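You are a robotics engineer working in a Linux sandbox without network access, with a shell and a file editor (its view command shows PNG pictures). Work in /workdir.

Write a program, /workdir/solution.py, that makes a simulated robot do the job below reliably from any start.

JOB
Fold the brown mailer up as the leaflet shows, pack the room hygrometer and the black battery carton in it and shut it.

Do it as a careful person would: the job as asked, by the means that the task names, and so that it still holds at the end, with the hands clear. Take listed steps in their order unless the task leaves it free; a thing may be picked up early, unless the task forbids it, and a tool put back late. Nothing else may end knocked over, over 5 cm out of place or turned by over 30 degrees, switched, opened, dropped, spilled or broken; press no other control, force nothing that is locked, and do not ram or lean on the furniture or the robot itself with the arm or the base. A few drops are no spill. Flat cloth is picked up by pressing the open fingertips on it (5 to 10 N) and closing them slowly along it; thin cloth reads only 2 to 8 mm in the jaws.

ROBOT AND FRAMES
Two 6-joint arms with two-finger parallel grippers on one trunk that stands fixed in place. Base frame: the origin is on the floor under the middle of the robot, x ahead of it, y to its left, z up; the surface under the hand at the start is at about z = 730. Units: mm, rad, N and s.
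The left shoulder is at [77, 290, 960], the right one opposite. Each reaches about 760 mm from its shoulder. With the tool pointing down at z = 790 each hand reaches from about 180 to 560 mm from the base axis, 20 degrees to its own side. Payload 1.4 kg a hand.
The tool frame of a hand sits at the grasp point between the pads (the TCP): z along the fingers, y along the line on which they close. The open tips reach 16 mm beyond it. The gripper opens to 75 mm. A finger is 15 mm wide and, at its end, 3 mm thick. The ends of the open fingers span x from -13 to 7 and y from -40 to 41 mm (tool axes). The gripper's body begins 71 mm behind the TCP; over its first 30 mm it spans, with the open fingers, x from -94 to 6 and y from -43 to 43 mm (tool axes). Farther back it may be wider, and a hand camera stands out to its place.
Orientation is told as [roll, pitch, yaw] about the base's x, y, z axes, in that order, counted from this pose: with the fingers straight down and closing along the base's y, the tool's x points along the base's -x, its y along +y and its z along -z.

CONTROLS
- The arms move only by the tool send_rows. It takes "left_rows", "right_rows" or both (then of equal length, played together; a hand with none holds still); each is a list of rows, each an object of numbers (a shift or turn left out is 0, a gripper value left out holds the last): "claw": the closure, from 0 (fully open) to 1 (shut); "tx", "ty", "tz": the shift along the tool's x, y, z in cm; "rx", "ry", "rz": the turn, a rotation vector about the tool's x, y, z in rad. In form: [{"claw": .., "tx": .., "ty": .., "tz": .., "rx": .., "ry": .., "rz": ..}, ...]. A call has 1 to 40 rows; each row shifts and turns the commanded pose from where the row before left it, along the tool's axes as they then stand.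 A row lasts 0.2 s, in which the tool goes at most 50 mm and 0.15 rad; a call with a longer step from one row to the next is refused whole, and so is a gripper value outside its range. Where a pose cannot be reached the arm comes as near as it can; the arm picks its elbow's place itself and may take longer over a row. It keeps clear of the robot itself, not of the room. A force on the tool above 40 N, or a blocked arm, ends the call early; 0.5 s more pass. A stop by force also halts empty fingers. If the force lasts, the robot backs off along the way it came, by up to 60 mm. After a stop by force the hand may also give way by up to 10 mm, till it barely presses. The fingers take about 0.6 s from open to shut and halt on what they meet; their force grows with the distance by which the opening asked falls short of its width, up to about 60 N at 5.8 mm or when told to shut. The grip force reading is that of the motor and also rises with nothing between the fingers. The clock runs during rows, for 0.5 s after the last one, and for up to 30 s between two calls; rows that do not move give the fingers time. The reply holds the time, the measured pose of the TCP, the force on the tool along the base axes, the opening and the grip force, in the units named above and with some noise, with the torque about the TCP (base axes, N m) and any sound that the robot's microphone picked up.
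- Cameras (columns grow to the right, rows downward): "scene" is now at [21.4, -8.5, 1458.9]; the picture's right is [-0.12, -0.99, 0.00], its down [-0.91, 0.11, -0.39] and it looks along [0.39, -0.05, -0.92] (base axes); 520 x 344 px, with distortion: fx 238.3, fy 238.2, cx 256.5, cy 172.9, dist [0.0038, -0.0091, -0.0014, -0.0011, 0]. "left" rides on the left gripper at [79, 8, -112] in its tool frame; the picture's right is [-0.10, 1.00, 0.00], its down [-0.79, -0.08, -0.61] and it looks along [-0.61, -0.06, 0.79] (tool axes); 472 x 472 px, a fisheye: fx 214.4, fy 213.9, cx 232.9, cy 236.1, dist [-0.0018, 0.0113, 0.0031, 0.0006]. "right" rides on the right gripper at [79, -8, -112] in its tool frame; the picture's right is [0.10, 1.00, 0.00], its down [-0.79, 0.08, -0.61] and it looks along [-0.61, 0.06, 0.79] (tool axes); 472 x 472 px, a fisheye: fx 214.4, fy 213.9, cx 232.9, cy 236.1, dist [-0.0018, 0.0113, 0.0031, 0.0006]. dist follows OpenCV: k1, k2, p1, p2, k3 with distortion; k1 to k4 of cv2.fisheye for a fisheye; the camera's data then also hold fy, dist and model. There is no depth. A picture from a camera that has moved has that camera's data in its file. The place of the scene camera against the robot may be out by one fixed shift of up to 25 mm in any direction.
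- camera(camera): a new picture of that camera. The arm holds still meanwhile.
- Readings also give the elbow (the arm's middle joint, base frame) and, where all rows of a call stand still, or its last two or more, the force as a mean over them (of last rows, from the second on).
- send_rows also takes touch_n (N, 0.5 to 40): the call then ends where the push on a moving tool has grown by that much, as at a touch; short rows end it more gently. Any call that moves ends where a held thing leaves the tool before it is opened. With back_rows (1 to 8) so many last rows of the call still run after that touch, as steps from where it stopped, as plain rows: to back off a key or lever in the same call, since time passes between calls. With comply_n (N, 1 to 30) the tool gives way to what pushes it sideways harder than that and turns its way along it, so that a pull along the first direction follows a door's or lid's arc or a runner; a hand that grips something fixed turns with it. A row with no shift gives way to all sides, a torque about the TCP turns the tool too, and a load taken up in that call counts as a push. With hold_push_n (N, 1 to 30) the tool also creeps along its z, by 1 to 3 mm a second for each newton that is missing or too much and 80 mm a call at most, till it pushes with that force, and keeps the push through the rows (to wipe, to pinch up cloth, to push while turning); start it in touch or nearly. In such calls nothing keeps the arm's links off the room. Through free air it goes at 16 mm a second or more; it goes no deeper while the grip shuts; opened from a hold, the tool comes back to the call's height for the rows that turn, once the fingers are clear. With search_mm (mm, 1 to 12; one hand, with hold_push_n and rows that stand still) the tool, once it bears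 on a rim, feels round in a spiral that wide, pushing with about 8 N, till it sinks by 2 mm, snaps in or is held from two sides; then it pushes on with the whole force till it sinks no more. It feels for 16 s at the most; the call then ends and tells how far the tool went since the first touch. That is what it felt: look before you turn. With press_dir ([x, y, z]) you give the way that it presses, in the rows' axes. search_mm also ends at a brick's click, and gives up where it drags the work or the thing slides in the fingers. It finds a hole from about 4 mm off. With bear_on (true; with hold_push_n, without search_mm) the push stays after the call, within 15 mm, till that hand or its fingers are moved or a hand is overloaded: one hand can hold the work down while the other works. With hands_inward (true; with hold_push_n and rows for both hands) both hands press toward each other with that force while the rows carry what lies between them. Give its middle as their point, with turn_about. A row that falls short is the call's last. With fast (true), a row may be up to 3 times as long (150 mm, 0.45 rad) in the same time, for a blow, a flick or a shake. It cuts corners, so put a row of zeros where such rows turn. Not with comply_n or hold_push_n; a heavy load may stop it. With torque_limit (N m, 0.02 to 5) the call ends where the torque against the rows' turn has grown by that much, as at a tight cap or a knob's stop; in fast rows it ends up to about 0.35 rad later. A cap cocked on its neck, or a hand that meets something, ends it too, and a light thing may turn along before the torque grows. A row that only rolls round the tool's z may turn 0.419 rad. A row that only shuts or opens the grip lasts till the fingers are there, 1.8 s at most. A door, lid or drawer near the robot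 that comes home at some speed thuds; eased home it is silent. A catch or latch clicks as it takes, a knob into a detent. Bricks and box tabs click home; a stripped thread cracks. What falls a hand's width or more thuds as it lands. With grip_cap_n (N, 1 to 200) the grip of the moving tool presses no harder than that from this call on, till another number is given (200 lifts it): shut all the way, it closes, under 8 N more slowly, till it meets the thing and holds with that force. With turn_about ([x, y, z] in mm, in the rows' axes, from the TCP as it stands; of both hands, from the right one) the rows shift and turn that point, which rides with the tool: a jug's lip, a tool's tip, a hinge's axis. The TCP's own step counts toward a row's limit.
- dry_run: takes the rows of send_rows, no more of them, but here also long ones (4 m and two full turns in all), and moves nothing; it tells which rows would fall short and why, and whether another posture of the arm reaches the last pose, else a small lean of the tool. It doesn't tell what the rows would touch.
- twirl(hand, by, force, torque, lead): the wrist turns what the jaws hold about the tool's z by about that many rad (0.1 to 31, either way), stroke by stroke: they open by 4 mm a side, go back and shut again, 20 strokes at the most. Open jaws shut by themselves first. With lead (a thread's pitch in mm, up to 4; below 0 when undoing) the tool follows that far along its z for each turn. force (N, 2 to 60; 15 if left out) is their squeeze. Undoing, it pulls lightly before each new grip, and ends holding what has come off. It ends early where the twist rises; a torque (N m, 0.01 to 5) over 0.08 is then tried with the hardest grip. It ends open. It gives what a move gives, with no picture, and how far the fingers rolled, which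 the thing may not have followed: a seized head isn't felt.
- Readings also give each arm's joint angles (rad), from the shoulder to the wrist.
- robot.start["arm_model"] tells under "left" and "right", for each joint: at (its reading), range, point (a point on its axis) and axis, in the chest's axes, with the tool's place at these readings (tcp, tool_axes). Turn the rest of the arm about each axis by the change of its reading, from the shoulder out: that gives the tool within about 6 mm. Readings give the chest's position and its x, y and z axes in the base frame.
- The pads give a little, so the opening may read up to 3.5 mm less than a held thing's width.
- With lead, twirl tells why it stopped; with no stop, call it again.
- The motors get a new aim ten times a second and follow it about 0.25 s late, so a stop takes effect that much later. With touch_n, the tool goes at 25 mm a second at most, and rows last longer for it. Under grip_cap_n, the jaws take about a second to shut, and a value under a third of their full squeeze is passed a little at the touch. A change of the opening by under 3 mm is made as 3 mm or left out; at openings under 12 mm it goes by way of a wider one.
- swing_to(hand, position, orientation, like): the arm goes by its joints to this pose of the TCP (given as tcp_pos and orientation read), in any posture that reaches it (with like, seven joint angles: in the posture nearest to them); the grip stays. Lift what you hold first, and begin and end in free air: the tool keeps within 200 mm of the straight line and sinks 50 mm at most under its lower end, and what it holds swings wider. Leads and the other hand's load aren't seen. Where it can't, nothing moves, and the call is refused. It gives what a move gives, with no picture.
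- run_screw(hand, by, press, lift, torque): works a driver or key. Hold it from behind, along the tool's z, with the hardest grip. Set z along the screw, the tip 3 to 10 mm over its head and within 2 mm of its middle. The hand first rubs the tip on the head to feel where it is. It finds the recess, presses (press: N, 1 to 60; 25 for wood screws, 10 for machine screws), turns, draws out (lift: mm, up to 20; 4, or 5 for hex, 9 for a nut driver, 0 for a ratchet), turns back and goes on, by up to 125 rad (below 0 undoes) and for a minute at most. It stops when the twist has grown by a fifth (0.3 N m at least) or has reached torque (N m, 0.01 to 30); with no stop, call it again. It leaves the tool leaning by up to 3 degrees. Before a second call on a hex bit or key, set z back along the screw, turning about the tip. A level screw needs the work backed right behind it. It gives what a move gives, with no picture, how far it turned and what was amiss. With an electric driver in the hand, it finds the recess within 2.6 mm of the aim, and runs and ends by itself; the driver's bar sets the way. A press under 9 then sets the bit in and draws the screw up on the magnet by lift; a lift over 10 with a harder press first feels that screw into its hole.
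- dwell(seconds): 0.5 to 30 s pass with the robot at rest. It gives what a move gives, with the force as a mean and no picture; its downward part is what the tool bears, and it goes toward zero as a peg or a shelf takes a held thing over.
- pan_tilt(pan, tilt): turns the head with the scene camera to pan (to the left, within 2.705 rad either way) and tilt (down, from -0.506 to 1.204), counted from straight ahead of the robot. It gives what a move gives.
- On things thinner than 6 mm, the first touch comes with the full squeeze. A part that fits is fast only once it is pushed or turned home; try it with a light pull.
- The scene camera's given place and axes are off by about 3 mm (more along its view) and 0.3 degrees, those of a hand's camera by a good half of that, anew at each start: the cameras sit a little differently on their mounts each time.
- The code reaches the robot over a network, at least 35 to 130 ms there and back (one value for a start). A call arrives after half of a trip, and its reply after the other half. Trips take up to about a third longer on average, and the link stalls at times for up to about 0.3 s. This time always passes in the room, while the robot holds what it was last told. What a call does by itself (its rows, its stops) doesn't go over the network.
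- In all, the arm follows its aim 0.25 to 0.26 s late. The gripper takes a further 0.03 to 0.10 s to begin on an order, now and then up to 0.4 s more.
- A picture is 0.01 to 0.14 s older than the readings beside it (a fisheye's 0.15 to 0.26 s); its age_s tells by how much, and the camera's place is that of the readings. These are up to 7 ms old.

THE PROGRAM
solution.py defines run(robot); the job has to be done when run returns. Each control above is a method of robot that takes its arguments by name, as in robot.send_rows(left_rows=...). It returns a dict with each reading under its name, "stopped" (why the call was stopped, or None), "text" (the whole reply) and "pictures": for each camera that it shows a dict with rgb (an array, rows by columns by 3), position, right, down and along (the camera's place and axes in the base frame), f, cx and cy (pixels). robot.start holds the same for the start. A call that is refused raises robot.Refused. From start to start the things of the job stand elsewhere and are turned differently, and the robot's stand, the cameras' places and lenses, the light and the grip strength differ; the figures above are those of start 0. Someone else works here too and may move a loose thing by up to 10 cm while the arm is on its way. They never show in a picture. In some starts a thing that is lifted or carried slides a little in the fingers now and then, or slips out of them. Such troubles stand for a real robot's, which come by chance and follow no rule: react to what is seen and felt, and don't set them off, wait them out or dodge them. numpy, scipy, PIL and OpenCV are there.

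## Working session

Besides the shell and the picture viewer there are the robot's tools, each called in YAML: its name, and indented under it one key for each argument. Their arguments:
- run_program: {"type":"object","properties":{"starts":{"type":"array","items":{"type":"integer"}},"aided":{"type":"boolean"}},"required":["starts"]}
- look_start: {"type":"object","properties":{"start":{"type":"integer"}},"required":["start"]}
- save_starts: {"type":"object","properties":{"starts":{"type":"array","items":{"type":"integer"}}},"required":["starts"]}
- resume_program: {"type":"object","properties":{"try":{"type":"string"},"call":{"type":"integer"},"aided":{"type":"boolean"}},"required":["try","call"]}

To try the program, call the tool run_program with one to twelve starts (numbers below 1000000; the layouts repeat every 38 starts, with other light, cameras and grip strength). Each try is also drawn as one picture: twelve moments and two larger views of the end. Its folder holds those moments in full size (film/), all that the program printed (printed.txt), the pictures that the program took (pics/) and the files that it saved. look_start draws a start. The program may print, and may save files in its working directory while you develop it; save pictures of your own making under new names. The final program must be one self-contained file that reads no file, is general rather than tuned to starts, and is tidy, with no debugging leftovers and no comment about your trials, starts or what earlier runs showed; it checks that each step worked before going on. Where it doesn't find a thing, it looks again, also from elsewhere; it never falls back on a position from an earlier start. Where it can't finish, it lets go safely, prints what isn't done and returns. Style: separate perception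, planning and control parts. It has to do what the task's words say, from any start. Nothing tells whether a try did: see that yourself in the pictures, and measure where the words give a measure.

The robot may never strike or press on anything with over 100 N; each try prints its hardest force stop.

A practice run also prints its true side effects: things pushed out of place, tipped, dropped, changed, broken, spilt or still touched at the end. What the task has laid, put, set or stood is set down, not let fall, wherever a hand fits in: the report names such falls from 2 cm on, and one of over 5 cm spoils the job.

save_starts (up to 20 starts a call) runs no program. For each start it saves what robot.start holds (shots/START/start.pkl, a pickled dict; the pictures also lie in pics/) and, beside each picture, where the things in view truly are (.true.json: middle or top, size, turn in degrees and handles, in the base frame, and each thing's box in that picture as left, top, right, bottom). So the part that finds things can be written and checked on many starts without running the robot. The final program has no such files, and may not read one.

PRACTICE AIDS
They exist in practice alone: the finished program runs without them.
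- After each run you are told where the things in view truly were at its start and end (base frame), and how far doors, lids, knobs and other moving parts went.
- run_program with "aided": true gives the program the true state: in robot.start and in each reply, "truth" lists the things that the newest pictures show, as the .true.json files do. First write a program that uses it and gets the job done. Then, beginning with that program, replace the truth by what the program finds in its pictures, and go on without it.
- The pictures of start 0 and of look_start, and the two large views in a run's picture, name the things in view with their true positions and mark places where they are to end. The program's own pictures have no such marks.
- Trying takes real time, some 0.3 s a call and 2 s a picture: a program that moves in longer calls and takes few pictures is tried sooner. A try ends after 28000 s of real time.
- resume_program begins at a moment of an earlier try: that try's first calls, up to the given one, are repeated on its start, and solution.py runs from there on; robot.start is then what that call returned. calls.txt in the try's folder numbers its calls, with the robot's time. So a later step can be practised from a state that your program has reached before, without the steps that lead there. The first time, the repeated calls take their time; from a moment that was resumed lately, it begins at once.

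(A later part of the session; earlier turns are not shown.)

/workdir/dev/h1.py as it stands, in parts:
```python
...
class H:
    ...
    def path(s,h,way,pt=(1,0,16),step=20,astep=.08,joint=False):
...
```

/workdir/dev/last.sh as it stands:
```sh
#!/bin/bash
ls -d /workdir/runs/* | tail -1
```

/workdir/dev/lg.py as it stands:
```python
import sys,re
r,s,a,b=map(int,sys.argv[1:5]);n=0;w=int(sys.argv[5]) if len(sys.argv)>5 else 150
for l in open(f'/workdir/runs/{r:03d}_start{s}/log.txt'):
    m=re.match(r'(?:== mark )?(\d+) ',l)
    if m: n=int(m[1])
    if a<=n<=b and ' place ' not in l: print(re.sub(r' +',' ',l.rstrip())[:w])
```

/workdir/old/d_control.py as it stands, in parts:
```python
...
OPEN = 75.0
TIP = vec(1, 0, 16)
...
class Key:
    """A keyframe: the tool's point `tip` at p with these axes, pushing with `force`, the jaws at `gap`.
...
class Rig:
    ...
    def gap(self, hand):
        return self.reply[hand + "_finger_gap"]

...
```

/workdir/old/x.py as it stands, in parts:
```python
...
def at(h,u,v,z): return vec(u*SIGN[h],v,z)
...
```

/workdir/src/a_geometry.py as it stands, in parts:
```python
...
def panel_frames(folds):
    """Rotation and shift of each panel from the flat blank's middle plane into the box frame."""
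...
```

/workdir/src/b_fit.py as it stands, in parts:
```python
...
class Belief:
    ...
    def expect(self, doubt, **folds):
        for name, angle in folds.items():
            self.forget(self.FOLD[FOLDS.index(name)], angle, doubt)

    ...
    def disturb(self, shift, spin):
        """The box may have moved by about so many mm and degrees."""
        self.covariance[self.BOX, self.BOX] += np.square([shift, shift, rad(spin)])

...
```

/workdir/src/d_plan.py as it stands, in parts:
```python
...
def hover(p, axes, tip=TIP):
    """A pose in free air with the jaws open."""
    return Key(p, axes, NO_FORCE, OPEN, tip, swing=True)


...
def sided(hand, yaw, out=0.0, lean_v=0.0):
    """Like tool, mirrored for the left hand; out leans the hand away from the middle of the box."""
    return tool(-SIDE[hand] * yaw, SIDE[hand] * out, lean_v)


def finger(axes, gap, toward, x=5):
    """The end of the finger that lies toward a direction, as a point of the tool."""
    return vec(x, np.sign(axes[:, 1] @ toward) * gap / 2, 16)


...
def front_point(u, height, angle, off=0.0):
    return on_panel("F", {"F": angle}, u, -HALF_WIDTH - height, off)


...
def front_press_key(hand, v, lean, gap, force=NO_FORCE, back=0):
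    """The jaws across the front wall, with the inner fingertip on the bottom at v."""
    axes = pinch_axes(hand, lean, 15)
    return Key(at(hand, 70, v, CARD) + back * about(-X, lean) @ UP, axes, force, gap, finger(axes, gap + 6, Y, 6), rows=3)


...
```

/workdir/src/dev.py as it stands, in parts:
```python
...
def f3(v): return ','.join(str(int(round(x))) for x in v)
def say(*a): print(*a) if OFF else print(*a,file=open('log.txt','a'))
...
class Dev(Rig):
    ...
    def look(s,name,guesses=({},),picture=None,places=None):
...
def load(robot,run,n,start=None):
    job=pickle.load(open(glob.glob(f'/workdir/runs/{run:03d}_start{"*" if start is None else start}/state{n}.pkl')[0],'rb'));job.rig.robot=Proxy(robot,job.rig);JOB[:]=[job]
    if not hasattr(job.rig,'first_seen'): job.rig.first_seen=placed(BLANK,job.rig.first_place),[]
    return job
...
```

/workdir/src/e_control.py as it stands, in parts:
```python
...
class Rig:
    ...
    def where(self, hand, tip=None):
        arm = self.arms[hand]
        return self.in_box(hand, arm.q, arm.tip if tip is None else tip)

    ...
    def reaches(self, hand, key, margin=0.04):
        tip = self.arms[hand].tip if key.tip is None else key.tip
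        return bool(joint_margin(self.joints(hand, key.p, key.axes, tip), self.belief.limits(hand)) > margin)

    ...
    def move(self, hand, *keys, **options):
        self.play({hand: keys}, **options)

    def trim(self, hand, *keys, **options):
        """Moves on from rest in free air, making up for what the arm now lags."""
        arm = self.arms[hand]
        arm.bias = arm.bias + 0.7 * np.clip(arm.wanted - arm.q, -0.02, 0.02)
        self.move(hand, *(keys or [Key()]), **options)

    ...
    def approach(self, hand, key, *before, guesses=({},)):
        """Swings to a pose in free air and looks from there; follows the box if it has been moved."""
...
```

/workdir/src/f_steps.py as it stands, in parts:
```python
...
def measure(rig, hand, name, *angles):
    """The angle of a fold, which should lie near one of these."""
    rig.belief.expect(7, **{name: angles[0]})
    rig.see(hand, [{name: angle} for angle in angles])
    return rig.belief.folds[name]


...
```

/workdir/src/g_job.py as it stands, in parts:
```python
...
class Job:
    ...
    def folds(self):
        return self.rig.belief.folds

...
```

```bash
cd /workdir && python3 dev/lg.py 106 12 253 267 170; python3 dev/lg.py 106 12 282 296 170;  python3 dev/lg.py 106 27 326 348 170; python3 dev/lg.py 106 27 366 382 170
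```

```text
253 roll_wall:357 l -82,-15,112 e1,-7,-1 F-3,0,2 g64 box4,6,1,y0 lbe=90 li=13 lo=90 lt=17
254 roll_wall:357 l -58,-16,68 e-3,-8,-8 F1,-1,4 g74 box4,6,1,y0 lt=82
255 roll_wall:357 l -57,-14,47 e-1,-6,-2 F-1,-1,1 g62 box4,6,1,y0 li=24 lt=94
256 roll_wall:357 l -66,-9,30 e3,-1,2 F-1,-2,1 g42 box4,6,1,y0 lfe=89 li=48 lo=88
257 roll_wall:357 l -84,-8,23 e7,0,6 F-3,-4,6 g20/17 box4,6,1,y0 li=81 lt=85
258 roll_wall:359 r 108,-1,5 e1,-1,0 F-2,3,7 g2/60 box4,6,1,y0
== mark 258 seat_wall 353,22,-91 t557
259 seat_wall:366 l -93,-8,21 e7,0,3 F0,-2,1 g28 box4,6,1,y0 li=76
260 set_height:343 r 108,0,5 e0,1,0 F-2,0,2 g2/60 box4,6,1,y0
261 seat_wall:371 l -99,-7,22 e5,1,4 F2,1,0 g8/60 box5,6,2,y0 li=106 lo=90 lt=74
262 seat_wall:374 l -98,-8,24 e1,-1,2 F-1,-1,-1 g9/9 box4,6,3,y0 B=88
263 seat_wall:379 l -99,-11,20 e1,-4,-2 F-1,0,11 g9/10 box4,5,2,y0 li=101 lt=80
264 seat_wall:379 l -100,-15,9 e0,-8,-13 F2,1,7 g10/5 box4,5,2,y0 ['heard: click, click']
265 leave_wall:395 l -102,-9,110 e2,-1,0 F1,-1,-1 g75 box4,4,2,y0 li=99
266 LOOK l q0.71 c5 n47 tip -108,-7,108 box-1,5,2,y-0 rt~2(0)/0.0 ri~-1(0)/0.6
267 let_go:35 r 103,-38,98 e1,0,1 F1,1,-2 g75 box-1,5,1,y-0 F=88 rbe=89
== mark 267 second_wall 352,17,-91 t580
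282 roll_wall:357 r 57,-15,69 e2,-7,-8 F-1,1,3 g74 box0,7,1,y-0 ri=12 rt=82
283 roll_wall:357 r 56,-13,46 e0,-5,-3 F0,0,-1 g62 box0,7,1,y-0 ri=18 rt=99
284 roll_wall:357 r 68,-10,29 e-2,-2,1 F3,-3,3 g40 box0,7,1,y-0 ri=43
285 roll_wall:357 r 90,-9,19 e-2,-1,2 F0,0,0 g18 box0,7,2,y1 ri=99 rt=73 ['stopped in row 7 (right hand): the held thing left the tool;']
286 roll_wall:357 l -104,-7,13 e1,1,-1 F-4,-3,11 g9/60 r 90,-10,18 e-2,-2,1 F1,-2,1 g18 box1,7,1,y1
287 roll_wall:359 l -105,-6,13 e0,2,0 F2,3,7 g8/60 box1,7,2,y1 ri=95 rt=76
== mark 287 seat_wall 352,15,-91 t615
288 seat_wall:366 r 96,-10,18 e-4,-2,0 F0,0,1 g28 box1,7,2,y1 ri=86
289 seat_wall:371 r 101,-10,19 e-4,-2,1 F0,1,0 g15/6 box0,7,2,y1 ri=102 rt=72 ['stopped in row 5 (right hand): the held thing left the tool;']
290 seat_wall:371 l -105,-5,14 e0,2,0 F0,1,2 g8/60 r 102,-9,19 e-2,-1,1 F-1,1,-1 g9/10 box-1,7,2,y1 ri=109 ['stopped in row 2 (right hand): the held thing left the tool;'
291 seat_wall:371 l -106,-6,13 e0,2,-1 F1,2,5 g8/60 r 103,-9,19 e-2,-1,1 F-2,1,-1 g8/39 box0,7,2,y1 ri=107
292 seat_wall:374 r 101,-10,19 e-1,-1,0 F0,0,-1 g8/39 box0,7,2,y1
293 seat_wall:376 r 101,-12,19 e-1,-2,0 F0,2,0 g9/13 box0,7,2,y1 ri=102 rt=78
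294 seat_wall:379 r 101,-14,17 e-2,-5,-2 F0,0,9 g9/13 box-1,7,1,y1
295 seat_wall:379 r 101,-15,16 e-1,-6,-3 F0,0,15 g9/14 box-1,7,1,y1 ri=100 rt=80 CLEAR 1,94,84 ['heard: click, click']
296 leave_wall:395 r 104,-10,111 e-1,-2,1 F0,0,-2 g75 box-1,7,2,y1
326 roll_wall:357 l -58,-12,46 e-2,-4,-2 F-1,0,0 g62 box-1,1,1,y1 li=27 lt=89
327 roll_wall:357 l -70,-9,29 e-1,-1,1 F0,-1,-1 g40 box-1,1,1,y2 li=53 rfe=92
328 roll_wall:357 l -91,-8,22 e0,0,4 F0,0,2 g17/9 box-1,1,1,y2 F=85 li=94 lt=76 ['stopped in row 7 (left hand): the held thing left the tool; ']
329 roll_wall:357 l -91,-9,21 e1,-1,4 F-3,-4,6 g17/9 r 103,-2,5 e-2,-2,0 F2,-2,11 g2/60 box-1,1,1,y2
330 roll_wall:359 r 106,-1,5 e0,-1,0 F-3,0,7 g2/60 box-1,1,1,y2 rfe=90
== mark 330 seat_wall 371,24,-101 t662
331 seat_wall:366 l -97,-9,19 e3,-1,1 F-2,-2,1 g28 box-1,1,1,y2 li=85 lo=88
332 set_height:343 r 105,0,6 e-1,1,0 F1,-1,1 g2/59 box-1,1,1,y2
333 seat_wall:371 l -103,-8,19 e1,0,1 F0,2,-1 g9/8 box1,2,1,y2 li=110 lo=90 lt=70 ['stopped in row 6 (left hand): the held thing left the tool; ']
334 seat_wall:371 l -103,-8,19 e1,0,1 F2,4,1 g9/37 r 106,0,6 e1,1,0 F1,0,3 g2/59 box1,2,2,y2
335 seat_wall:374 l -102,-9,19 e1,-1,0 F0,1,-1 g9/37 box1,2,2,y2
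336 seat_wall:376 l -102,-9,19 e1,-1,0 F1,2,0 g9/13 box1,2,2,y2
337 seat_wall:379 l -102,-10,18 e1,-2,-1 F-1,-1,10 g9/13 box1,2,2,y2
338 seat_wall:379 l -102,-11,17 e1,-3,-2 F-1,-1,17 g9/37 box1,2,2,y2 li=103 lt=77
339 seat_wall:379 l -103,-13,16 e1,-5,-3 F-1,-1,23 g9/37 box1,2,2,y2
340 set_height:343 r 107,0,6 e1,0,1 F3,-4,7 g2/59 box1,2,1,y2
341 set_height:347 r 107,0,5 e1,0,2 F1,-3,8 g2/59 box1,2,1,y2
342 set_height:347 r 107,0,5 e1,0,3 F2,-2,9 g2/59 box1,2,1,y2
343 set_height:347 r 107,0,5 e1,0,3 F2,-2,10 g2/59 box1,2,1,y2
344 seat_wall:371 l -103,-5,20 e1,3,2 F1,0,2 g9/59 box1,2,1,y2
345 seat_wall:374 l -104,-5,20 e-1,0,0 F-2,-4,2 g9/9 box1,2,1,y2
346 seat_wall:379 l -104,-6,19 e0,-1,-1 F0,0,12 g9/10 box1,2,1,y2 li=101 lt=79
347 seat_wall:379 l -104,-12,5 e-1,-7,-15 F0,2,9 g9/5 box1,2,1,y2 ['heard: click, click']
348 leave_wall:395 l -107,-7,111 e-2,1,1 F0,0,-2 g75 box1,2,1,y2
366 roll_wall:357 r 176,-6,100 e-6,2,7 F0,2,-2 g10 box5,8,1,y0
367 roll_wall:357 r 79,-15,111 e-4,-7,-2 F1,-2,1 g64 box5,8,1,y0
368 roll_wall:357 r 45,-19,91 e-10,-11,15 r-3,4,1 F-1,-5,15 g74 box5,8,1,y0 rfe=115 ri=106 ro=0
369 roll_wall:357 r 65,-14,39 e9,-6,-10 F2,0,-1 g62 box5,8,1,y0 rfe=83 ri=66 ro=10 rt=10
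370 roll_wall:357 r 71,-8,28 e1,0,0 F2,-2,1 g42 box5,8,1,y0 rfe=88
371 roll_wall:357 r 89,-6,19 e-3,2,2 F2,-3,1 g19 box5,8,1,y0 rfe=92
372 roll_wall:359 l -102,-1,13 e3,3,0 F2,3,7 g8/60 box5,8,2,y0
== mark 372 seat_wall 367,18,-90 t737
373 seat_wall:366 r 98,-6,19 e-2,2,1 F2,-2,1 g28 box5,8,2,y0 rfe=87
374 seat_wall:371 r 106,-9,16 e2,-1,-2 F-2,3,0 g2/59 box4,7,1,y0 rfe=91 ro=12
375 seat_wall:374 r 106,-9,16 e0,0,0 F-2,3,0 g3/10 box4,7,1,y0
376 seat_wall:379 r 107,-10,12 e0,-1,-4 F-1,1,8 g3/10 box4,7,1,y0 F=90
377 seat_wall:379 r 107,-11,11 e1,-2,-6 F-1,1,14 g3/10 box4,7,1,y0
378 seat_wall:379 r 109,-12,9 e3,-3,-7 F0,-1,20 g3/10 box4,7,1,y0
379 seat_wall:371 r 105,-6,18 e1,2,0 F1,-1,0 g2/59 box4,7,2,y-1
380 seat_wall:374 r 107,-6,18 e1,0,0 F1,-2,0 g3/9 box4,7,2,y0
381 seat_wall:379 r 107,-8,16 e2,-1,-2 F-1,0,10 g3/10 box4,7,1,y-1
382 seat_wall:379 r 107,-8,13 e2,-2,-5 F0,0,14 g3/11 box4,7,1,y-1
```

```bash
cd /workdir && for s in "27 52 59" "16 68 75" "12 110 117" "29 79 86"; do python3 dev/lg.py 106 $s 150; done; ls runs/106_start27/film runs/106_start27/*.jpg | head -40
```

```text
52 lay_out:40 l -406,-328,242 e1,-1,2 F1,-1,0 g75 box-1,0,2,y0
== mark 52 press_front 400,-26,-114 t98
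53 press_front:209 r 70,-17,52 e0,0,-1 F3,-2,1 g75 box-1,0,2,y0
54 LOOK r q0.63 c7 n113 tip 68,-12,55 box-2,2,2,y0
55 press_front:211 r 72,-27,0 e2,4,-2 F0,0,19 g55 box-2,2,1,y-1 F=103
56 press_front:214 r 73,-36,2 e3,-5,-1 F-1,-7,17 g12/8 box-3,3,1,y0 F=140 lfe=-8 rfe=-8
57 press_front:214 r 73,-35,2 e3,-5,-1 F1,-6,18 g12/8 box-3,3,1,y0
58 press_front:216 r 67,-21,83 e-3,2,0 F0,1,-2 g73 box-3,3,2,y0 F=83 lfe=0 rfe=0
59 LOOK r q0.62 c1 n111 s63,62,63 tip 68,-23,82 box-3,3,2,y0 F~82(83)/0.9
== mark 59 first_ears 398,-26,-114 t118
68 lay_out:40 r 490,-96,241 e-2,-3,1 F1,1,1 g75 box4,5,2,y-0
== mark 68 press_front 378,9,-92 t132
69 press_front:209 l -71,-18,53 e-1,0,-2 F-2,-3,1 g75 box4,5,2,y-0
70 LOOK l q0.65 c5 n116 tip -70,-14,53 box4,8,2,y-0
71 press_front:211 l -72,-28,2 e-2,4,-1 F0,-1,19 g55 box4,7,1,y-0 F=97
72 press_front:214 l -73,-39,1 e-3,-7,-2 F0,-5,17 g10/4 box4,8,1,y-0 F=134
73 press_front:214 l -73,-40,2 e-3,-8,-1 F-1,-6,16 g11 box4,8,1,y-0 F=132
74 press_front:216 l -69,-25,84 e1,0,1 F0,0,-2 g74 box4,9,2,y-0 F=78
75 LOOK l q0.66 c0 n115 s78,77,77 tip -69,-27,84 box4,8,2,y-0 F~77(78)/0.8
== mark 75 first_ears 376,9,-92 t152
110 lay_out:40 l -474,98,245 e0,0,5 F0,2,1 g75 box4,3,2,y0
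== mark 110 press_front 338,1,-70 t235
111 press_front:209 r 71,-17,53 e1,0,-3 F1,-5,0 g74 box4,3,2,y0
112 LOOK r q0.64 c2 n110 tip 71,-13,54 box4,5,2,y0
113 press_front:211 r 73,-28,0 e3,3,-3 F1,-1,19 g55 box4,5,1,y0 F=100
114 press_front:214 r 75,-37,0 e5,-7,-2 F2,-17,23 g11/11 box4,5,1,y0 F=143 lfe=-14 rfe=-14
115 press_front:214 r 75,-37,0 e5,-6,-3 F3,-17,22 g11/11 box4,5,1,y0 lfe=-16 rfe=-16
116 press_front:216 r 72,-23,83 e2,0,1 F0,0,-1 g73 box3,9,2,y0 F=85 lfe=-1 rfe=-1
117 LOOK r q0.62 c1 n109 s61,60,62 tip 71,-29,83 box3,5,2,y0 F~84(85)/0.9
== mark 117 first_ears 340,2,-70 t255
79 lay_out:40 r 487,182,245 e1,-3,5 F-1,1,-1 g75 box-2,5,2,y0
== mark 79 press_front 317,38,-116 t157
80 press_front:209 l -69,-17,55 e1,-2,0 F0,-4,0 g74 box-2,5,2,y0
81 LOOK l q0.62 c5 n109 tip -68,-12,56 box-2,8,2,y0
82 press_front:211 l -71,-27,1 e-1,2,-2 F1,-2,19 g56 box-2,8,1,y0 F=99
83 press_front:214 l -73,-39,1 e-3,-10,-2 r-3,0,-2 F1,-6,16 g13/4 box-2,8,1,y0 F=135
84 press_front:214 l -73,-39,1 e-3,-10,-2 r-3,0,-2 F0,-8,17 g13/4 box-2,8,1,y0
85 press_front:216 l -69,-22,83 e1,0,0 F-1,0,-1 g74 box-2,9,2,y0 F=79
86 LOOK l q0.63 c1 n113 s69,68,69 tip -71,-24,82 box-3,10,2,y0 F~79(79)/0.8
== mark 86 first_ears 314,39,-116 t176
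runs/106_start27/fit003s.jpg
runs/106_start27/fit005l.jpg
runs/106_start27/fit006r.jpg
runs/106_start27/fit010l.jpg
runs/106_start27/fit011r.jpg
runs/106_start27/fit014r.jpg
runs/106_start27/fit024r.jpg
runs/106_start27/fit027r.jpg
runs/106_start27/fit036r.jpg
runs/106_start27/fit039r.jpg
runs/106_start27/fit051r.jpg
runs/106_start27/fit054r.jpg
runs/106_start27/fit059r.jpg
runs/106_start27/fit062r.jpg
runs/106_start27/fit068r.jpg
runs/106_start27/fit070l.jpg
runs/106_start27/fit075l.jpg
runs/106_start27/fit077l.jpg
runs/106_start27/fit085l.jpg
runs/106_start27/fit087r.jpg
runs/106_start27/fit090l.jpg
runs/106_start27/fit095r.jpg
runs/106_start27/fit100r.jpg
runs/106_start27/fit102r.jpg
runs/106_start27/fit110r.jpg
runs/106_start27/fit113l.jpg
runs/106_start27/fit115l.jpg
runs/106_start27/fit118l.jpg
runs/106_start27/fit124r.jpg
runs/106_start27/fit131l.jpg
runs/106_start27/fit134l.jpg
runs/106_start27/fit146r.jpg
runs/106_start27/fit148r.jpg
runs/106_start27/fit207s.jpg
runs/106_start27/fit209l.jpg
runs/106_start27/fit212r.jpg
runs/106_start27/fit216l.jpg
runs/106_start27/fit222r.jpg
runs/106_start27/fit225r.jpg
runs/106_start27/fit238l.jpg
```

```bash
cd /workdir && python3 dev/lg.py 106 16 64 67 150; cat > solution.py <<'EOF'
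import sys; sys.path.insert(0,'/workdir/src')
from dev import *
def press(rig,hand,gaps,rest):
    edge = front_point(0, WALL, rig.belief.folds["F"])
    v = min(-18, edge[1] + 74 - 0.27 * edge[2]); say('v',v)
    def key(*how, back=0): return front_press_key(hand, v, *how, back=back)
    above = key(15, OPEN, back=55)
    rig.approach(hand, hover(above.p, above.axes, above.tip))
    lean = next((lean for lean in (42, 39, 36, 33) if rig.reaches(hand, key(lean, 56))), 30); say('lean',lean)
    rig.trim(hand, key(15, OPEN, back=8), key(15, OPEN), key(15, OPEN, -16 * UP), key(30, 68, -18 * UP), key(lean, 56, 2 * Y - 20 * UP))
    for g in gaps:
        rig.move(hand, key(lean, g, np.interp(g,(24,56),(9,2)) * Y - 22 * UP), rest=3)
        p=rig.where(hand,finger(key(lean,g).axes,rig.gap(hand),-Y,-6))[0]
        say('   outer tip',f3(p),180-deg(np.arctan2(p[2]-1.4,p[1]+66.5)))
    rig.move(hand,Key(),rest=rest)
    rig.belief.expect(8,F=142); rig.look(hand)
    rig.move(hand, key(lean, 45, -14 * UP), key(25, 70, -12 * UP), key(10, OPEN, -8 * UP), key(10, OPEN), key(5, OPEN, back=80))
    rig.belief.disturb(5, 2)
    return measure(rig, hand, "F", 82, 74, 90)
@guard
def run(robot):
    job=load(robot,106,75,16); rig=job.rig
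    press(rig,'left',(44,36,30,26),3)
    press(rig,'left',(44,36,30,26,22),3)
    press(rig,'left',(44,36,30,26,22,18),3)
EOF
```

```text
64 pinch_front:172 l -88,-64,6 e-4,-5,2 F-1,0,8 g58/13 box4,11,1,y0
65 pinch_front:173 l -85,-23,45 e-1,7,6 F0,-1,10 g2/23 box5,17,2,y0 F=128
66 pinch_front:174 l -83,-64,88 e1,2,2 F1,0,-2 g75 box6,11,2,y0 F=69
67 LOOK l q0.64 c1 n131 s80,78,42,36 tip -84,-69,91 box4,5,2,y-0 F~68(69)/0.8
== mark 67 set_front 378,9,-92 t130
```

resume_program:
  try: "106_start16"
  call: 75
  aided: true

```text
start 16: the program ran to its end; ended at 219 s after 39 calls; force stops 0; side effects: none; picture: runs/107_start16/film.png
truly, at the start (base frame, mm): brown mailer middle [425.0, 52.0, 731.0], turned 161.0 degrees; room hygrometer middle [396.0, 329.0, 740.0], turned -5.0 degrees; brown mailer inside top [423.0, 49.0, 733.0], turned 161.0 degrees; black battery carton middle [415.0, -328.0, 738.0], turned 134.0 degrees; brown mailer right outer wall middle [292.0, 97.0, 731.0], turned to 0.0 degrees (shut 90.0, open 0.0); brown mailer right wall top middle [259.0, 108.0, 731.0], turned to 0.0 degrees (shut 90.0, open 0.0); brown mailer right front ear middle [328.0, 187.0, 731.0], turned to -0.0 degrees (shut 90.0, open 0.0); brown mailer right inner wall middle [226.0, 119.0, 731.0], turned to 0.0 degrees (shut 90.0, open 0.0); brown mailer right lid wing middle [248.0, -95.0, 731.0], turned to 0.0 degrees (shut 90.0, open 0.0); brown mailer right back ear middle [266.0, 4.0, 731.0], turned to 0.0 degrees (shut 90.0, open 0.0); brown mailer front wall middle [456.0, 145.0, 731.0], turned to 0.0 degrees (shut 90.0, open 0.0); brown mailer lid middle [362.0, -132.0, 731.0], turned to 0.0 degrees (shut 90.0, open 0.0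); brown mailer back wall middle [393.0, -41.0, 731.0], turned to -0.0 degrees (shut 90.0, open 0.0); brown mailer tuck flap middle [333.0, -220.0, 731.0], turned to -0.0 degrees (shut 90.0, open 0.0); brown mailer left lid wing middle [476.0, -172.0, 731.0], turned to 0.0 degrees (shut 90.0, open 0.0); brown mailer left outer wall middle [557.0, 7.0, 731.0], turned to 0.0 degrees (shut 90.0, open 0.0)
truly, at the end (base frame, mm): brown mailer middle [395.0, 3.0, 732.0], turned -93.0 degrees; room hygrometer middle [396.0, 329.0, 740.0], turned -5.0 degrees; brown mailer inside top [399.0, 3.0, 733.0], turned -93.0 degrees; black battery carton middle [415.0, -328.0, 738.0], turned 134.0 degrees; brown mailer left front ear middle [332.0, 142.0, 761.0], turned to -0.1 degrees (shut 90.0, open 0.0); brown mailer front wall middle [325.0, 7.0, 763.0], turned to 82.5 degrees (shut 90.0, open 0.0); brown mailer left outer wall middle [402.0, 143.0, 732.0], turned to 0.1 degrees (shut 90.0, open 0.0); brown mailer left wall top middle [404.0, 178.0, 732.0], turned to 0.0 degrees (shut 90.0, open 0.0); brown mailer left inner wall middle [406.0, 212.0, 732.0], turned to 0.0 degrees (shut 90.0, open 0.0); brown mailer left back ear middle [499.0, 133.0, 732.0], turned to 0.1 degrees (shut 90.0, open 0.0); brown mailer back wall middle [494.0, -2.0, 732.0], turned to 0.0 degrees (shut 90.0, open 0.0); brown mailer right front ear middle [318.0, -128.0, 761.0], turned to -0.1 degrees (shut 90.0, open 0.0); brown mailer right outer wall middle [388.0, -136.0, 732.0], turned to 0.0 degrees (shut 90.0, open 0.0); brown mailer right wall top middle [387.0, -171.0, 732.0], turned to 0.0 degrees (shut 90.0, open 0.0); brown mailer left lid wing middle [597.0, 114.0, 732.0], turned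 to 0.1 degrees (shut 90.0, open 0.0); brown mailer right back ear middle [485.0, -136.0, 732.0], turned to 0.1 degrees (shut 90.0, open 0.0)
truly, parts that move: brown mailer right outer wall turns from 90 (shut) to 0 (open) degrees: 0 at the start, 0 to 0 on the way, 0 at the end; brown mailer right wall top turns from 90 (shut) to 0 (open) degrees: 0 at the start, 0 to 0 on the way, 0 at the end; brown mailer right front ear turns from 90 (shut) to 0 (open) degrees: -0 at the start, -11.2 to 0.5 on the way, -0.1 at the end; brown mailer right inner wall turns from 90 (shut) to 0 (open) degrees: 0 at the start, 0 to 0 on the way, 0 at the end; brown mailer right lid wing turns from 90 (shut) to 0 (open) degrees: 0 at the start, 0 to 0 on the way, 0 at the end; brown mailer right back ear turns from 90 (shut) to 0 (open) degrees: 0 at the start, 0 to 0.1 on the way, 0.1 at the end; brown mailer front wall turns from 90 (shut) to 0 (open) degrees: 0 at the start, 0 to 140.4 on the way, 82.5 at the end; brown mailer lid turns from 90 (shut) to 0 (open) degrees: 0 at the start, 0 to 0.1 on the way, -0 at the end
```

```bash
cd /workdir && cat $(sh dev/last.sh)/log.txt | cut -c1-160
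```

```text
v -23.127493185005857
76 press:8 l -72,-8,52 e-2,1,-3 F-2,-5,0 g74 box4,8,2,y-0   
77 LOOK l q0.66 c2 n115 tip -74,-8,52 box3,9,2,y0 
lean 39
78 press:10 l -72,-20,1 e-2,3,-2 F-1,-1,19 g55 box3,9,1,y0 F=103  
79 press:12 l -72,-20,1 e-2,3,-2 F1,-4,21 g43 box3,9,1,y0 F=114  
   outer tip -61,-55,32 110.61503061709041
80 press:12 l -72,-20,1 e-2,3,-2 F0,-7,21 g35 box3,9,1,y0 F=121  
   outer tip -61,-49,27 124.66227279965017
81 press:12 l -72,-20,0 e-2,3,-2 F-1,-8,21 g29 box3,9,1,y0 F=126  
   outer tip -61,-44,23 135.75521237559082
82 press:12 l -72,-20,0 e-2,3,-2 F0,-10,20 g26 box3,9,1,y0 F=132  
   outer tip -61,-41,21 142.24535054470834
83 press:15 l -72,-20,0 e-2,3,-2 F-1,-10,21 g26 box3,9,1,y0   
84 LOOK l q0.51 c3 n57 tip -68,-26,-5 box3,8,1,y0  F~140(132)/0.6
85 press:17 l -68,-17,85 e2,-1,2 F-1,0,-1 g73 box3,8,2,y0 F=78  
86 LOOK l q0.68 c0 n129 s97,97,95 tip -70,-12,90 box4,8,2,y-0  F~77(78)/0.8
v -23.596720948081803
87 press:8 l -71,-11,55 e-1,-1,-1 F-1,-3,1 g73 box4,8,2,y-0   
88 LOOK l q0.66 c3 n115 tip -74,-13,53 box2,7,2,y-0 
lean 39
89 press:10 l -73,-21,-1 e-3,3,-3 F-1,-3,20 g55 box2,7,1,y-0 F=106  
90 press:12 l -73,-21,-1 e-3,2,-3 F0,-5,21 g44 box2,7,1,y-0 F=116  
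   outer tip -62,-56,32 108.86013353360484
91 press:12 l -73,-21,-1 e-3,3,-4 F2,-5,21 g35 box2,7,1,y-0 F=123  
   outer tip -62,-49,25 125.50307494316476
92 press:12 l -73,-21,-1 e-3,3,-4 F-1,-9,20 g30 box2,7,1,y-0 F=129  
   outer tip -62,-45,22 136.1521498780743
93 press:12 l -73,-21,-1 e-3,3,-4 F1,-7,20 g24/4 box2,7,1,y-0 F=137 lfe=-4 rfe=-4  
   outer tip -62,-41,19 144.80187155631265
94 press:12 l -74,-29,7 e-4,-6,4 F1,0,2 g20 box2,7,1,y-0 F=131 lfe=0 rfe=0  ['stopped in row 4 (left hand): the held thing left the tool; ']
95 press:12 l -73,-23,0 e-3,1,-3 F-1,-8,20 g21/8 r 488,-93,241 e-2,-3,1 F0,0,1 g75 box2,7,1,y-0 F=139 lfe=-4 rfe=-4  
   outer tip -62,-40,18 147.9847105949729
96 press:15 l -73,-22,-1 e-3,1,-4 F0,-8,20 g21/7 box2,7,1,y-0 lfe=-11 rfe=-11  
97 LOOK l q0.53 c2 n48 tip -72,-29,2 box2,7,1,y0  F~139(140)/0.6 rfe~-0(-11) lfe~-0(-11)
98 press:17 l -69,-11,77 e1,5,-5 F-1,0,-2 g74 box2,9,1,y0 F=82 lfe=0 rfe=0  
99 LOOK l q0.68 c0 n124 s92,92,91 tip -67,-6,76 box3,8,1,y-0  F~81(82)/0.8
v -19.016558895491485
100 press:8 l -71,0,49 e-1,5,-7 F-2,-4,0 g74 box3,8,2,y-0   
101 LOOK l q0.65 c1 n116 tip -72,1,49 box3,8,2,y0 
lean 36
102 press:10 l -68,-16,1 e2,3,-2 F-1,-3,21 g55 box3,13,1,y0 F=102  
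103 press:12 l -67,-16,0 e3,3,-3 F0,-6,22 g43 box3,13,1,y0 F=112  
   outer tip -56,-52,30 117.24629906965802
104 press:12 l -67,-15,0 e3,4,-3 F0,-8,22 g35 box3,13,1,y0 F=120  
   outer tip -56,-45,25 132.5198888788682
105 press:12 l -67,-15,0 e3,4,-3 F2,-5,22 g29 box3,13,1,y0 F=126  
   outer tip -56,-40,21 142.76459232725412
106 press:12 l -67,-15,0 e3,4,-3 F-1,-10,20 g26 box3,13,1,y0 F=133  
   outer tip -56,-37,19 148.5062976767461
107 press:12 l -68,-24,7 e2,-5,4 F1,0,3 g21 box3,13,1,y0 F=128  ['stopped in row 4 (left hand): the held thing left the tool; ']
108 press:12 l -68,-16,0 e2,3,-3 F1,-6,20 g22/6 r 489,-93,241 e-2,-3,1 F0,0,0 g75 box3,13,1,y0 F=138 lfe=-5 rfe=-5  
   outer tip -57,-34,18 153.20037673860918
109 press:12 l -68,-27,9 e2,-8,6 F0,0,2 g18 box3,14,1,y0 F=129 lfe=0 rfe=0  ['stopped in row 2 (left hand): the held thing left the tool; ']
110 press:12 l -68,-19,2 e2,0,-1 F1,-6,18 g19/8 r 489,-93,241 e-2,-3,1 F-1,-1,0 g75 box3,14,1,y-1 F=139 lfe=-4 rfe=-4  
   outer tip -57,-34,17 154.2402637438667
111 press:15 l -68,-18,1 e2,1,-2 F1,-6,19 g19/7 box3,14,1,y-1 lfe=-8 rfe=-8  
112 LOOK l q0.54 c5 n55 tip -69,-31,3 box3,14,1,y-1  F~138(140)/0.6 rfe~-0(-8) lfe~-0(-8)
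113 press:17 l -68,-7,79 e2,5,-4 F-1,0,-2 g75 box4,17,2,y-1 F=82 lfe=0 rfe=0  
114 LOOK l q0.67 c2 n125 s87,86,86 tip -68,-6,77 box3,8,2,y-0  F~82(82)/0.8
END 114 ro=0 rt=0 rfe=-0 ri=0 rw=0 rbe=0 F=82 L=-0 B=0 T=0 lw=0 lo=0 lbe=0 lfe=-0 lt=0 li=0
```

```bash
cd /workdir && cat > dev/x2.py <<'EOF'
import sys; sys.path.insert(0,'/workdir/src')
from dev import *
def pin(rig,hand):
    key=Key(at(hand,80,75,CARD),sided(hand,90,12),tip=TIP)
    rig.approach(hand,hover(key.p+90*UP,key.axes))
    rig.trim(hand,Key(key.p+8*UP,gap=20),Key(key.p,rows=2),Key(force=-18*UP),rest=2)
def fkey(hand,angle,force):
    axes=sided(hand,90,20)
    p=front_point(-SIDE[hand]*60,50,angle,-CARD/2)
    way=panel_frames({'F':angle-15})[0][INDEX['F']][:,2]
    return Key(p,axes,force*way,OPEN,finger(axes,OPEN,-Y,6),rows=3)
def fang(rig,hand):
    p=rig.where(hand)[0]; return 180-deg(np.arctan2(p[2]-1.4,p[1]+66.5))+1.6
def over(rig,hand,goals,rest):
    k=fkey(hand,rig.belief.folds['F']-12,0)
    rig.approach(hand,hover(k.p+40*UP,k.axes,k.tip))
    rig.trim(hand,k)
    for a,f in goals:
        rig.move(hand,fkey(hand,a,f),rest=2); say('   angle',a,f,round(fang(rig,hand)))
    rig.move(hand,Key(),rest=rest)
    rig.belief.expect(5,F=fang(rig,hand)); rig.look(OTHER[hand])
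    rig.move(hand,*(fkey(hand,a,0) for a in (130,115,100,85,72)),Key(k.p+45*UP))
    return measure(rig,hand,'F',85,78,92)
EOF
cat > solution.py <<'EOF'
import sys; sys.path.insert(0,'/workdir/dev')
from x2 import *
@guard
def run(robot):
    job=load(robot,106,75,16); rig=job.rig
    pin(rig,'right')
    base=[(90,1),(105,2),(120,3),(132,4)]
    over(rig,'left',base+[(140,6),(143,8)],3)
    over(rig,'left',base+[(140,6),(143,8),(146,10),(148,12)],3)
    over(rig,'left',base+[(140,6),(143,8),(146,10),(148,12),(150,15),(152,18)],3)
EOF
```

```text
(no output)
```

resume_program:
  try: "106_start16"
  call: 75
  aided: true

```text
start 16: the program ran to its end; ended at 225 s after 48 calls; force stops 0; side effects: pk box is still touched; pk box back is still touched; picture: runs/108_start16/film.png
truly, at the start (base frame, mm): brown mailer middle [425.0, 52.0, 731.0], turned 161.0 degrees; room hygrometer middle [396.0, 329.0, 740.0], turned -5.0 degrees; brown mailer inside top [423.0, 49.0, 733.0], turned 161.0 degrees; black battery carton middle [415.0, -328.0, 738.0], turned 134.0 degrees; brown mailer right outer wall middle [292.0, 97.0, 731.0], turned to 0.0 degrees (shut 90.0, open 0.0); brown mailer right wall top middle [259.0, 108.0, 731.0], turned to 0.0 degrees (shut 90.0, open 0.0); brown mailer right front ear middle [328.0, 187.0, 731.0], turned to -0.0 degrees (shut 90.0, open 0.0); brown mailer right inner wall middle [226.0, 119.0, 731.0], turned to 0.0 degrees (shut 90.0, open 0.0); brown mailer right lid wing middle [248.0, -95.0, 731.0], turned to 0.0 degrees (shut 90.0, open 0.0); brown mailer right back ear middle [266.0, 4.0, 731.0], turned to 0.0 degrees (shut 90.0, open 0.0); brown mailer front wall middle [456.0,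 145.0, 731.0], turned to 0.0 degrees (shut 90.0, open 0.0); brown mailer lid middle [362.0, -132.0, 731.0], turned to 0.0 degrees (shut 90.0, open 0.0); brown mailer back wall middle [393.0, -41.0, 731.0], turned to -0.0 degrees (shut 90.0, open 0.0); brown mailer tuck flap middle [333.0, -220.0, 731.0], turned to -0.0 degrees (shut 90.0, open 0.0); brown mailer left lid wing middle [476.0, -172.0, 731.0], turned to 0.0 degrees (shut 90.0, open 0.0); brown mailer left outer wall middle [557.0, 7.0, 731.0], turned to 0.0 degrees (shut 90.0, open 0.0)
truly, at the end (base frame, mm): brown mailer middle [393.0, 10.0, 732.0], turned -97.0 degrees; room hygrometer middle [396.0, 329.0, 740.0], turned -5.0 degrees; brown mailer inside top [397.0, 9.0, 733.0], turned -97.0 degrees; black battery carton middle [415.0, -328.0, 738.0], turned 134.0 degrees; brown mailer right back ear middle [473.0, -136.0, 732.0], turned to 0.1 degrees (shut 90.0, open 0.0); brown mailer back wall middle [491.0, -2.0, 731.0], turned to 0.0 degrees (shut 90.0, open 0.0); brown mailer right outer wall middle [377.0, -129.0, 732.0], turned to 0.1 degrees (shut 90.0, open 0.0); brown mailer front wall middle [327.0, 17.0, 763.0], turned to 89.2 degrees (shut 90.0, open 0.0); brown mailer left front ear middle [330.0, 150.0, 762.0], turned to -23.8 degrees (shut 90.0, open 0.0); brown mailer right wall top middle [373.0, -164.0, 732.0], turned to -0.0 degrees (shut 90.0, open 0.0); brown mailer right lid wing middle [574.0, -133.0, 732.0], turned to 0.0 degrees (shut 90.0, open 0.0); brown mailer right inner wall middle [368.0, -198.0, 732.0], turned to -0.0 degrees (shut 90.0, open 0.0); brown mailer lid middle [586.0, -13.0, 732.0], turned to 0.0 degrees (shut 90.0, open 0.0); brown mailer left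 outer wall middle [409.0, 149.0, 732.0], turned to 0.1 degrees (shut 90.0, open 0.0); brown mailer right front ear middle [299.0, -113.0, 762.0], turned to -23.8 degrees (shut 90.0, open 0.0); brown mailer left wall top middle [414.0, 183.0, 732.0], turned to 0.0 degrees (shut 90.0, open 0.0)
truly, parts that move: brown mailer right outer wall turns from 90 (shut) to 0 (open) degrees: 0 at the start, 0 to 0.2 on the way, 0.1 at the end; brown mailer right wall top turns from 90 (shut) to 0 (open) degrees: 0 at the start, 0 to 0 on the way, -0 at the end; brown mailer right front ear turns from 90 (shut) to 0 (open) degrees: -0 at the start, -48 to -0 on the way, -23.8 at the end; brown mailer right inner wall turns from 90 (shut) to 0 (open) degrees: 0 at the start, 0 to 0 on the way, -0 at the end; brown mailer right lid wing turns from 90 (shut) to 0 (open) degrees: 0 at the start, 0 to 0 on the way, 0 at the end; brown mailer right back ear turns from 90 (shut) to 0 (open) degrees: 0 at the start, 0 to 0.1 on the way, 0.1 at the end; brown mailer front wall turns from 90 (shut) to 0 (open) degrees: 0 at the start, 0 to 152.4 on the way, 89.2 at the end; brown mailer lid turns from 90 (shut) to 0 (open) degrees: 0 at the start, 0 to 0 on the way, 0 at the end
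```

```bash
cd /workdir && cat $(sh dev/last.sh)/log.txt | cut -c1-160
```

```text
76 run:6 r 78,72,93 e-2,-3,0 F2,-5,0 g75 box4,8,2,y-0   
77 LOOK r q0.66 c2 n138 tip 79,68,93 box5,6,2,y-0 
78 run:6 r 82,72,-2 e2,-3,-5 F-1,0,21 g20 box5,6,2,y-0   
79 run:8 l -61,-90,85 e-1,-1,-1 F2,3,0 g74 box5,6,2,y-0   
80 LOOK l q0.67 c6 n118 tip -63,-94,85 box4,5,2,y-0 
81 run:8 l -60,-91,46 e0,-2,-1 F1,-1,2 g74 box4,5,2,y-0   
82 run:8 l -60,-70,51 e0,-2,0 F-2,-4,0 g74 box4,5,3,y-0,t1 B=2 F=89  
   angle 90 1 88
83 run:8 l -60,-58,50 e0,-3,0 F-1,-5,1 g74 box4,5,3,y-0,t2 F=103  
   angle 105 2 102
84 run:8 l -61,-45,44 e-1,-3,-1 F-1,-7,1 g74 box3,6,3,y-1,t1 F=119  
   angle 120 3 118
85 run:8 l -61,-35,39 e-1,-1,0 F-1,-6,2 g74 box2,7,2,y-1 B=0 F=129  
   angle 132 4 131
86 run:8 l -62,-30,35 e-2,-1,1 F-1,-8,4 g74/3 box2,8,2,y-2 F=136 lfe=-3 rfe=-3 CLEAR 186,-5,66 
   angle 140 6 139
87 run:8 l -62,-28,34 e-2,-1,1 F-1,-9,5 g74/3 box2,8,1,y-2 F=138 lfe=-6 rfe=-6 CLEAR 194,-8,65 
   angle 143 8 141
88 run:8 l -62,-28,34 e-2,0,1 F-2,-9,6 g74/3 box2,8,1,y-2  CLEAR 199,-8,65 
89 LOOK r q0.61 c3 n85 tip 81,77,3 box2,8,1,y-2  F~139(138)/0.8
90 run:8 l -61,-88,92 e-1,1,0 F0,1,-2 g74 box2,8,2,y-2 F=81 lfe=-1 rfe=-1  
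91 LOOK l q0.64 c7 n113 s65,65,64 tip -56,-88,92 box2,8,2,y-2  F~81(81)/0.9
92 run:9 l -63,-84,87 e-1,0,0 F-1,-3,1 g74 box2,8,2,y-2   
93 LOOK l q0.63 c8 n113 tip -60,-88,88 box2,7,2,y-2 
94 run:9 l -61,-87,47 e-1,-1,0 F0,0,1 g74 box2,7,2,y-2   
95 run:9 l -61,-68,51 e-1,0,0 F-1,-5,0 g74 box2,7,3,y-2,t1 F=89  
   angle 90 1 90
96 run:9 l -61,-55,49 e-1,0,-1 F-1,-5,1 g74 box2,7,2,y-2 F=104  
   angle 105 2 105
97 run:9 l -60,-42,44 e0,1,-1 F-1,-7,2 g74 box2,7,2,y-2 F=120  
   angle 120 3 121
98 run:9 l -61,-32,38 e-1,2,-2 F-2,-5,2 g74 box2,8,2,y-2 F=134 CLEAR 176,2,66 
   angle 132 4 135
99 run:9 l -61,-29,36 e-1,0,1 F-2,-8,4 g74/2 box1,8,2,y-2 F=136 lfe=-4 rfe=-4 CLEAR 185,-6,64 
   angle 140 6 139
100 run:9 l -61,-27,34 e-1,1,1 F-3,-10,6 g74/3 box1,8,1,y-2 F=139 lfe=-9 rfe=-9 CLEAR 194,-10,64 
   angle 143 8 142
101 run:9 l -61,-25,33 e-1,1,2 F0,-10,8 g74/3 box1,9,1,y-3 F=141 lfe=-13 rfe=-13 CLEAR 200,-12,63 
   angle 146 10 145
102 run:9 l -61,-24,32 e-1,1,3 F0,-10,8 g74/3 box1,9,1,y-3 F=143 lfe=-17 rfe=-17 CLEAR 206,-12,62 
   angle 148 12 146
103 run:9 l -61,-23,31 e-1,1,2 F0,-10,8 g74/4 box1,9,1,y-3  CLEAR 210,-12,62 
104 LOOK r q0.61 c3 n84 tip 81,78,2 box1,10,1,y-3  F~144(143)/0.8 rfe~-0(-18) lfe~-0(-18)
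105 run:9 l -62,-85,92 e-2,1,-1 F-1,-1,-1 g74 box1,10,2,y-3 F=84 lfe=-5 rfe=-5 CLEAR 117,1,66 
106 LOOK l q0.62 c11 n115 s55,54,54 tip -60,-84,91 box2,9,2,y-2  F~85(84)/0.9
107 run:10 l -65,-82,88 e-2,-1,-1 F0,-3,0 g74 box2,9,2,y-2   
108 LOOK l q0.60 c12 n113 tip -62,-86,89 box2,9,2,y-2 
109 run:10 l -59,-83,47 e1,-1,-2 F1,1,2 g74 box2,9,2,y-2   
110 run:10 l -57,-67,52 e3,1,0 F0,-4,0 g74 box2,9,2,y-2,t1 F=89  
   angle 90 1 91
111 run:10 l -58,-54,51 e2,1,1 F-2,-6,0 g74 box2,9,2,y-2,t1 F=104  
   angle 105 2 106
112 run:10 l -57,-40,45 e3,3,0 F-1,-6,0 g74 box2,9,2,y-2 F=121  
   angle 120 3 123
113 run:10 l -57,-30,40 e3,4,0 F-2,-6,0 g74 box2,10,2,y-2 F=132 CLEAR 176,2,65 
   angle 132 4 135
114 run:10 l -58,-26,36 e2,3,1 F-2,-7,4 g74 box2,10,2,y-2 F=138 lfe=-8 rfe=-8 CLEAR 186,-7,63 
   angle 140 6 141
115 run:10 l -58,-24,34 e2,4,2 F0,-8,6 g74/2 box1,10,2,y-2 F=140 lfe=-12 rfe=-12 CLEAR 195,-10,62 
   angle 143 8 144
116 run:10 l -58,-22,33 e2,4,2 F0,-8,8 g74/3 box1,11,1,y-3 F=142 lfe=-17 rfe=-17 CLEAR 201,-13,62 
   angle 146 10 147
117 run:10 l -58,-20,31 e2,5,2 F0,-10,8 g74/4 box1,11,1,y-3 F=144 lfe=-21 rfe=-21 CLEAR 207,-13,61 
   angle 148 12 149
118 run:10 l -59,-16,30 e1,8,2 F0,-10,10 g74/3 box1,12,1,y-3 F=146 lfe=-27 rfe=-27 CLEAR 213,-12,61 
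   angle 150 15 152
119 run:10 l -59,-14,28 e1,9,2 F0,-11,12 g74/4 box1,13,1,y-4 F=149 lfe=-34 rfe=-34 CLEAR 220,-9,60 
   angle 152 18 155
120 run:10 l -59,-13,26 e1,10,0 F0,-11,10 g74/4 box1,13,1,y-4 F=152 lfe=-47 rfe=-47 CLEAR 225,-6,60 
121 LOOK r q0.60 c5 n83 tip 81,77,2 box1,13,1,y-4  F~150(152)/0.6 rfe~-0(-48) lfe~-0(-48)
122 run:10 l -60,-83,93 e0,-1,-1 F0,0,-2 g74 box0,13,2,y-4 F=89 lfe=-24 rfe=-24 CLEAR 118,-6,65 
123 LOOK l q0.56 c26 n110 s10,13,19 tip -58,-85,93 box0,13,2,y-4  F~91(89)/0.8 rfe~-0(-24) lfe~-0(-24)
END 123 ro=0 rt=-0 rfe=-24 ri=-0 rw=0 rbe=0 F=89 L=0 B=0 T=0 lw=0 lo=0 lbe=0 lfe=-24 lt=0 li=0
```

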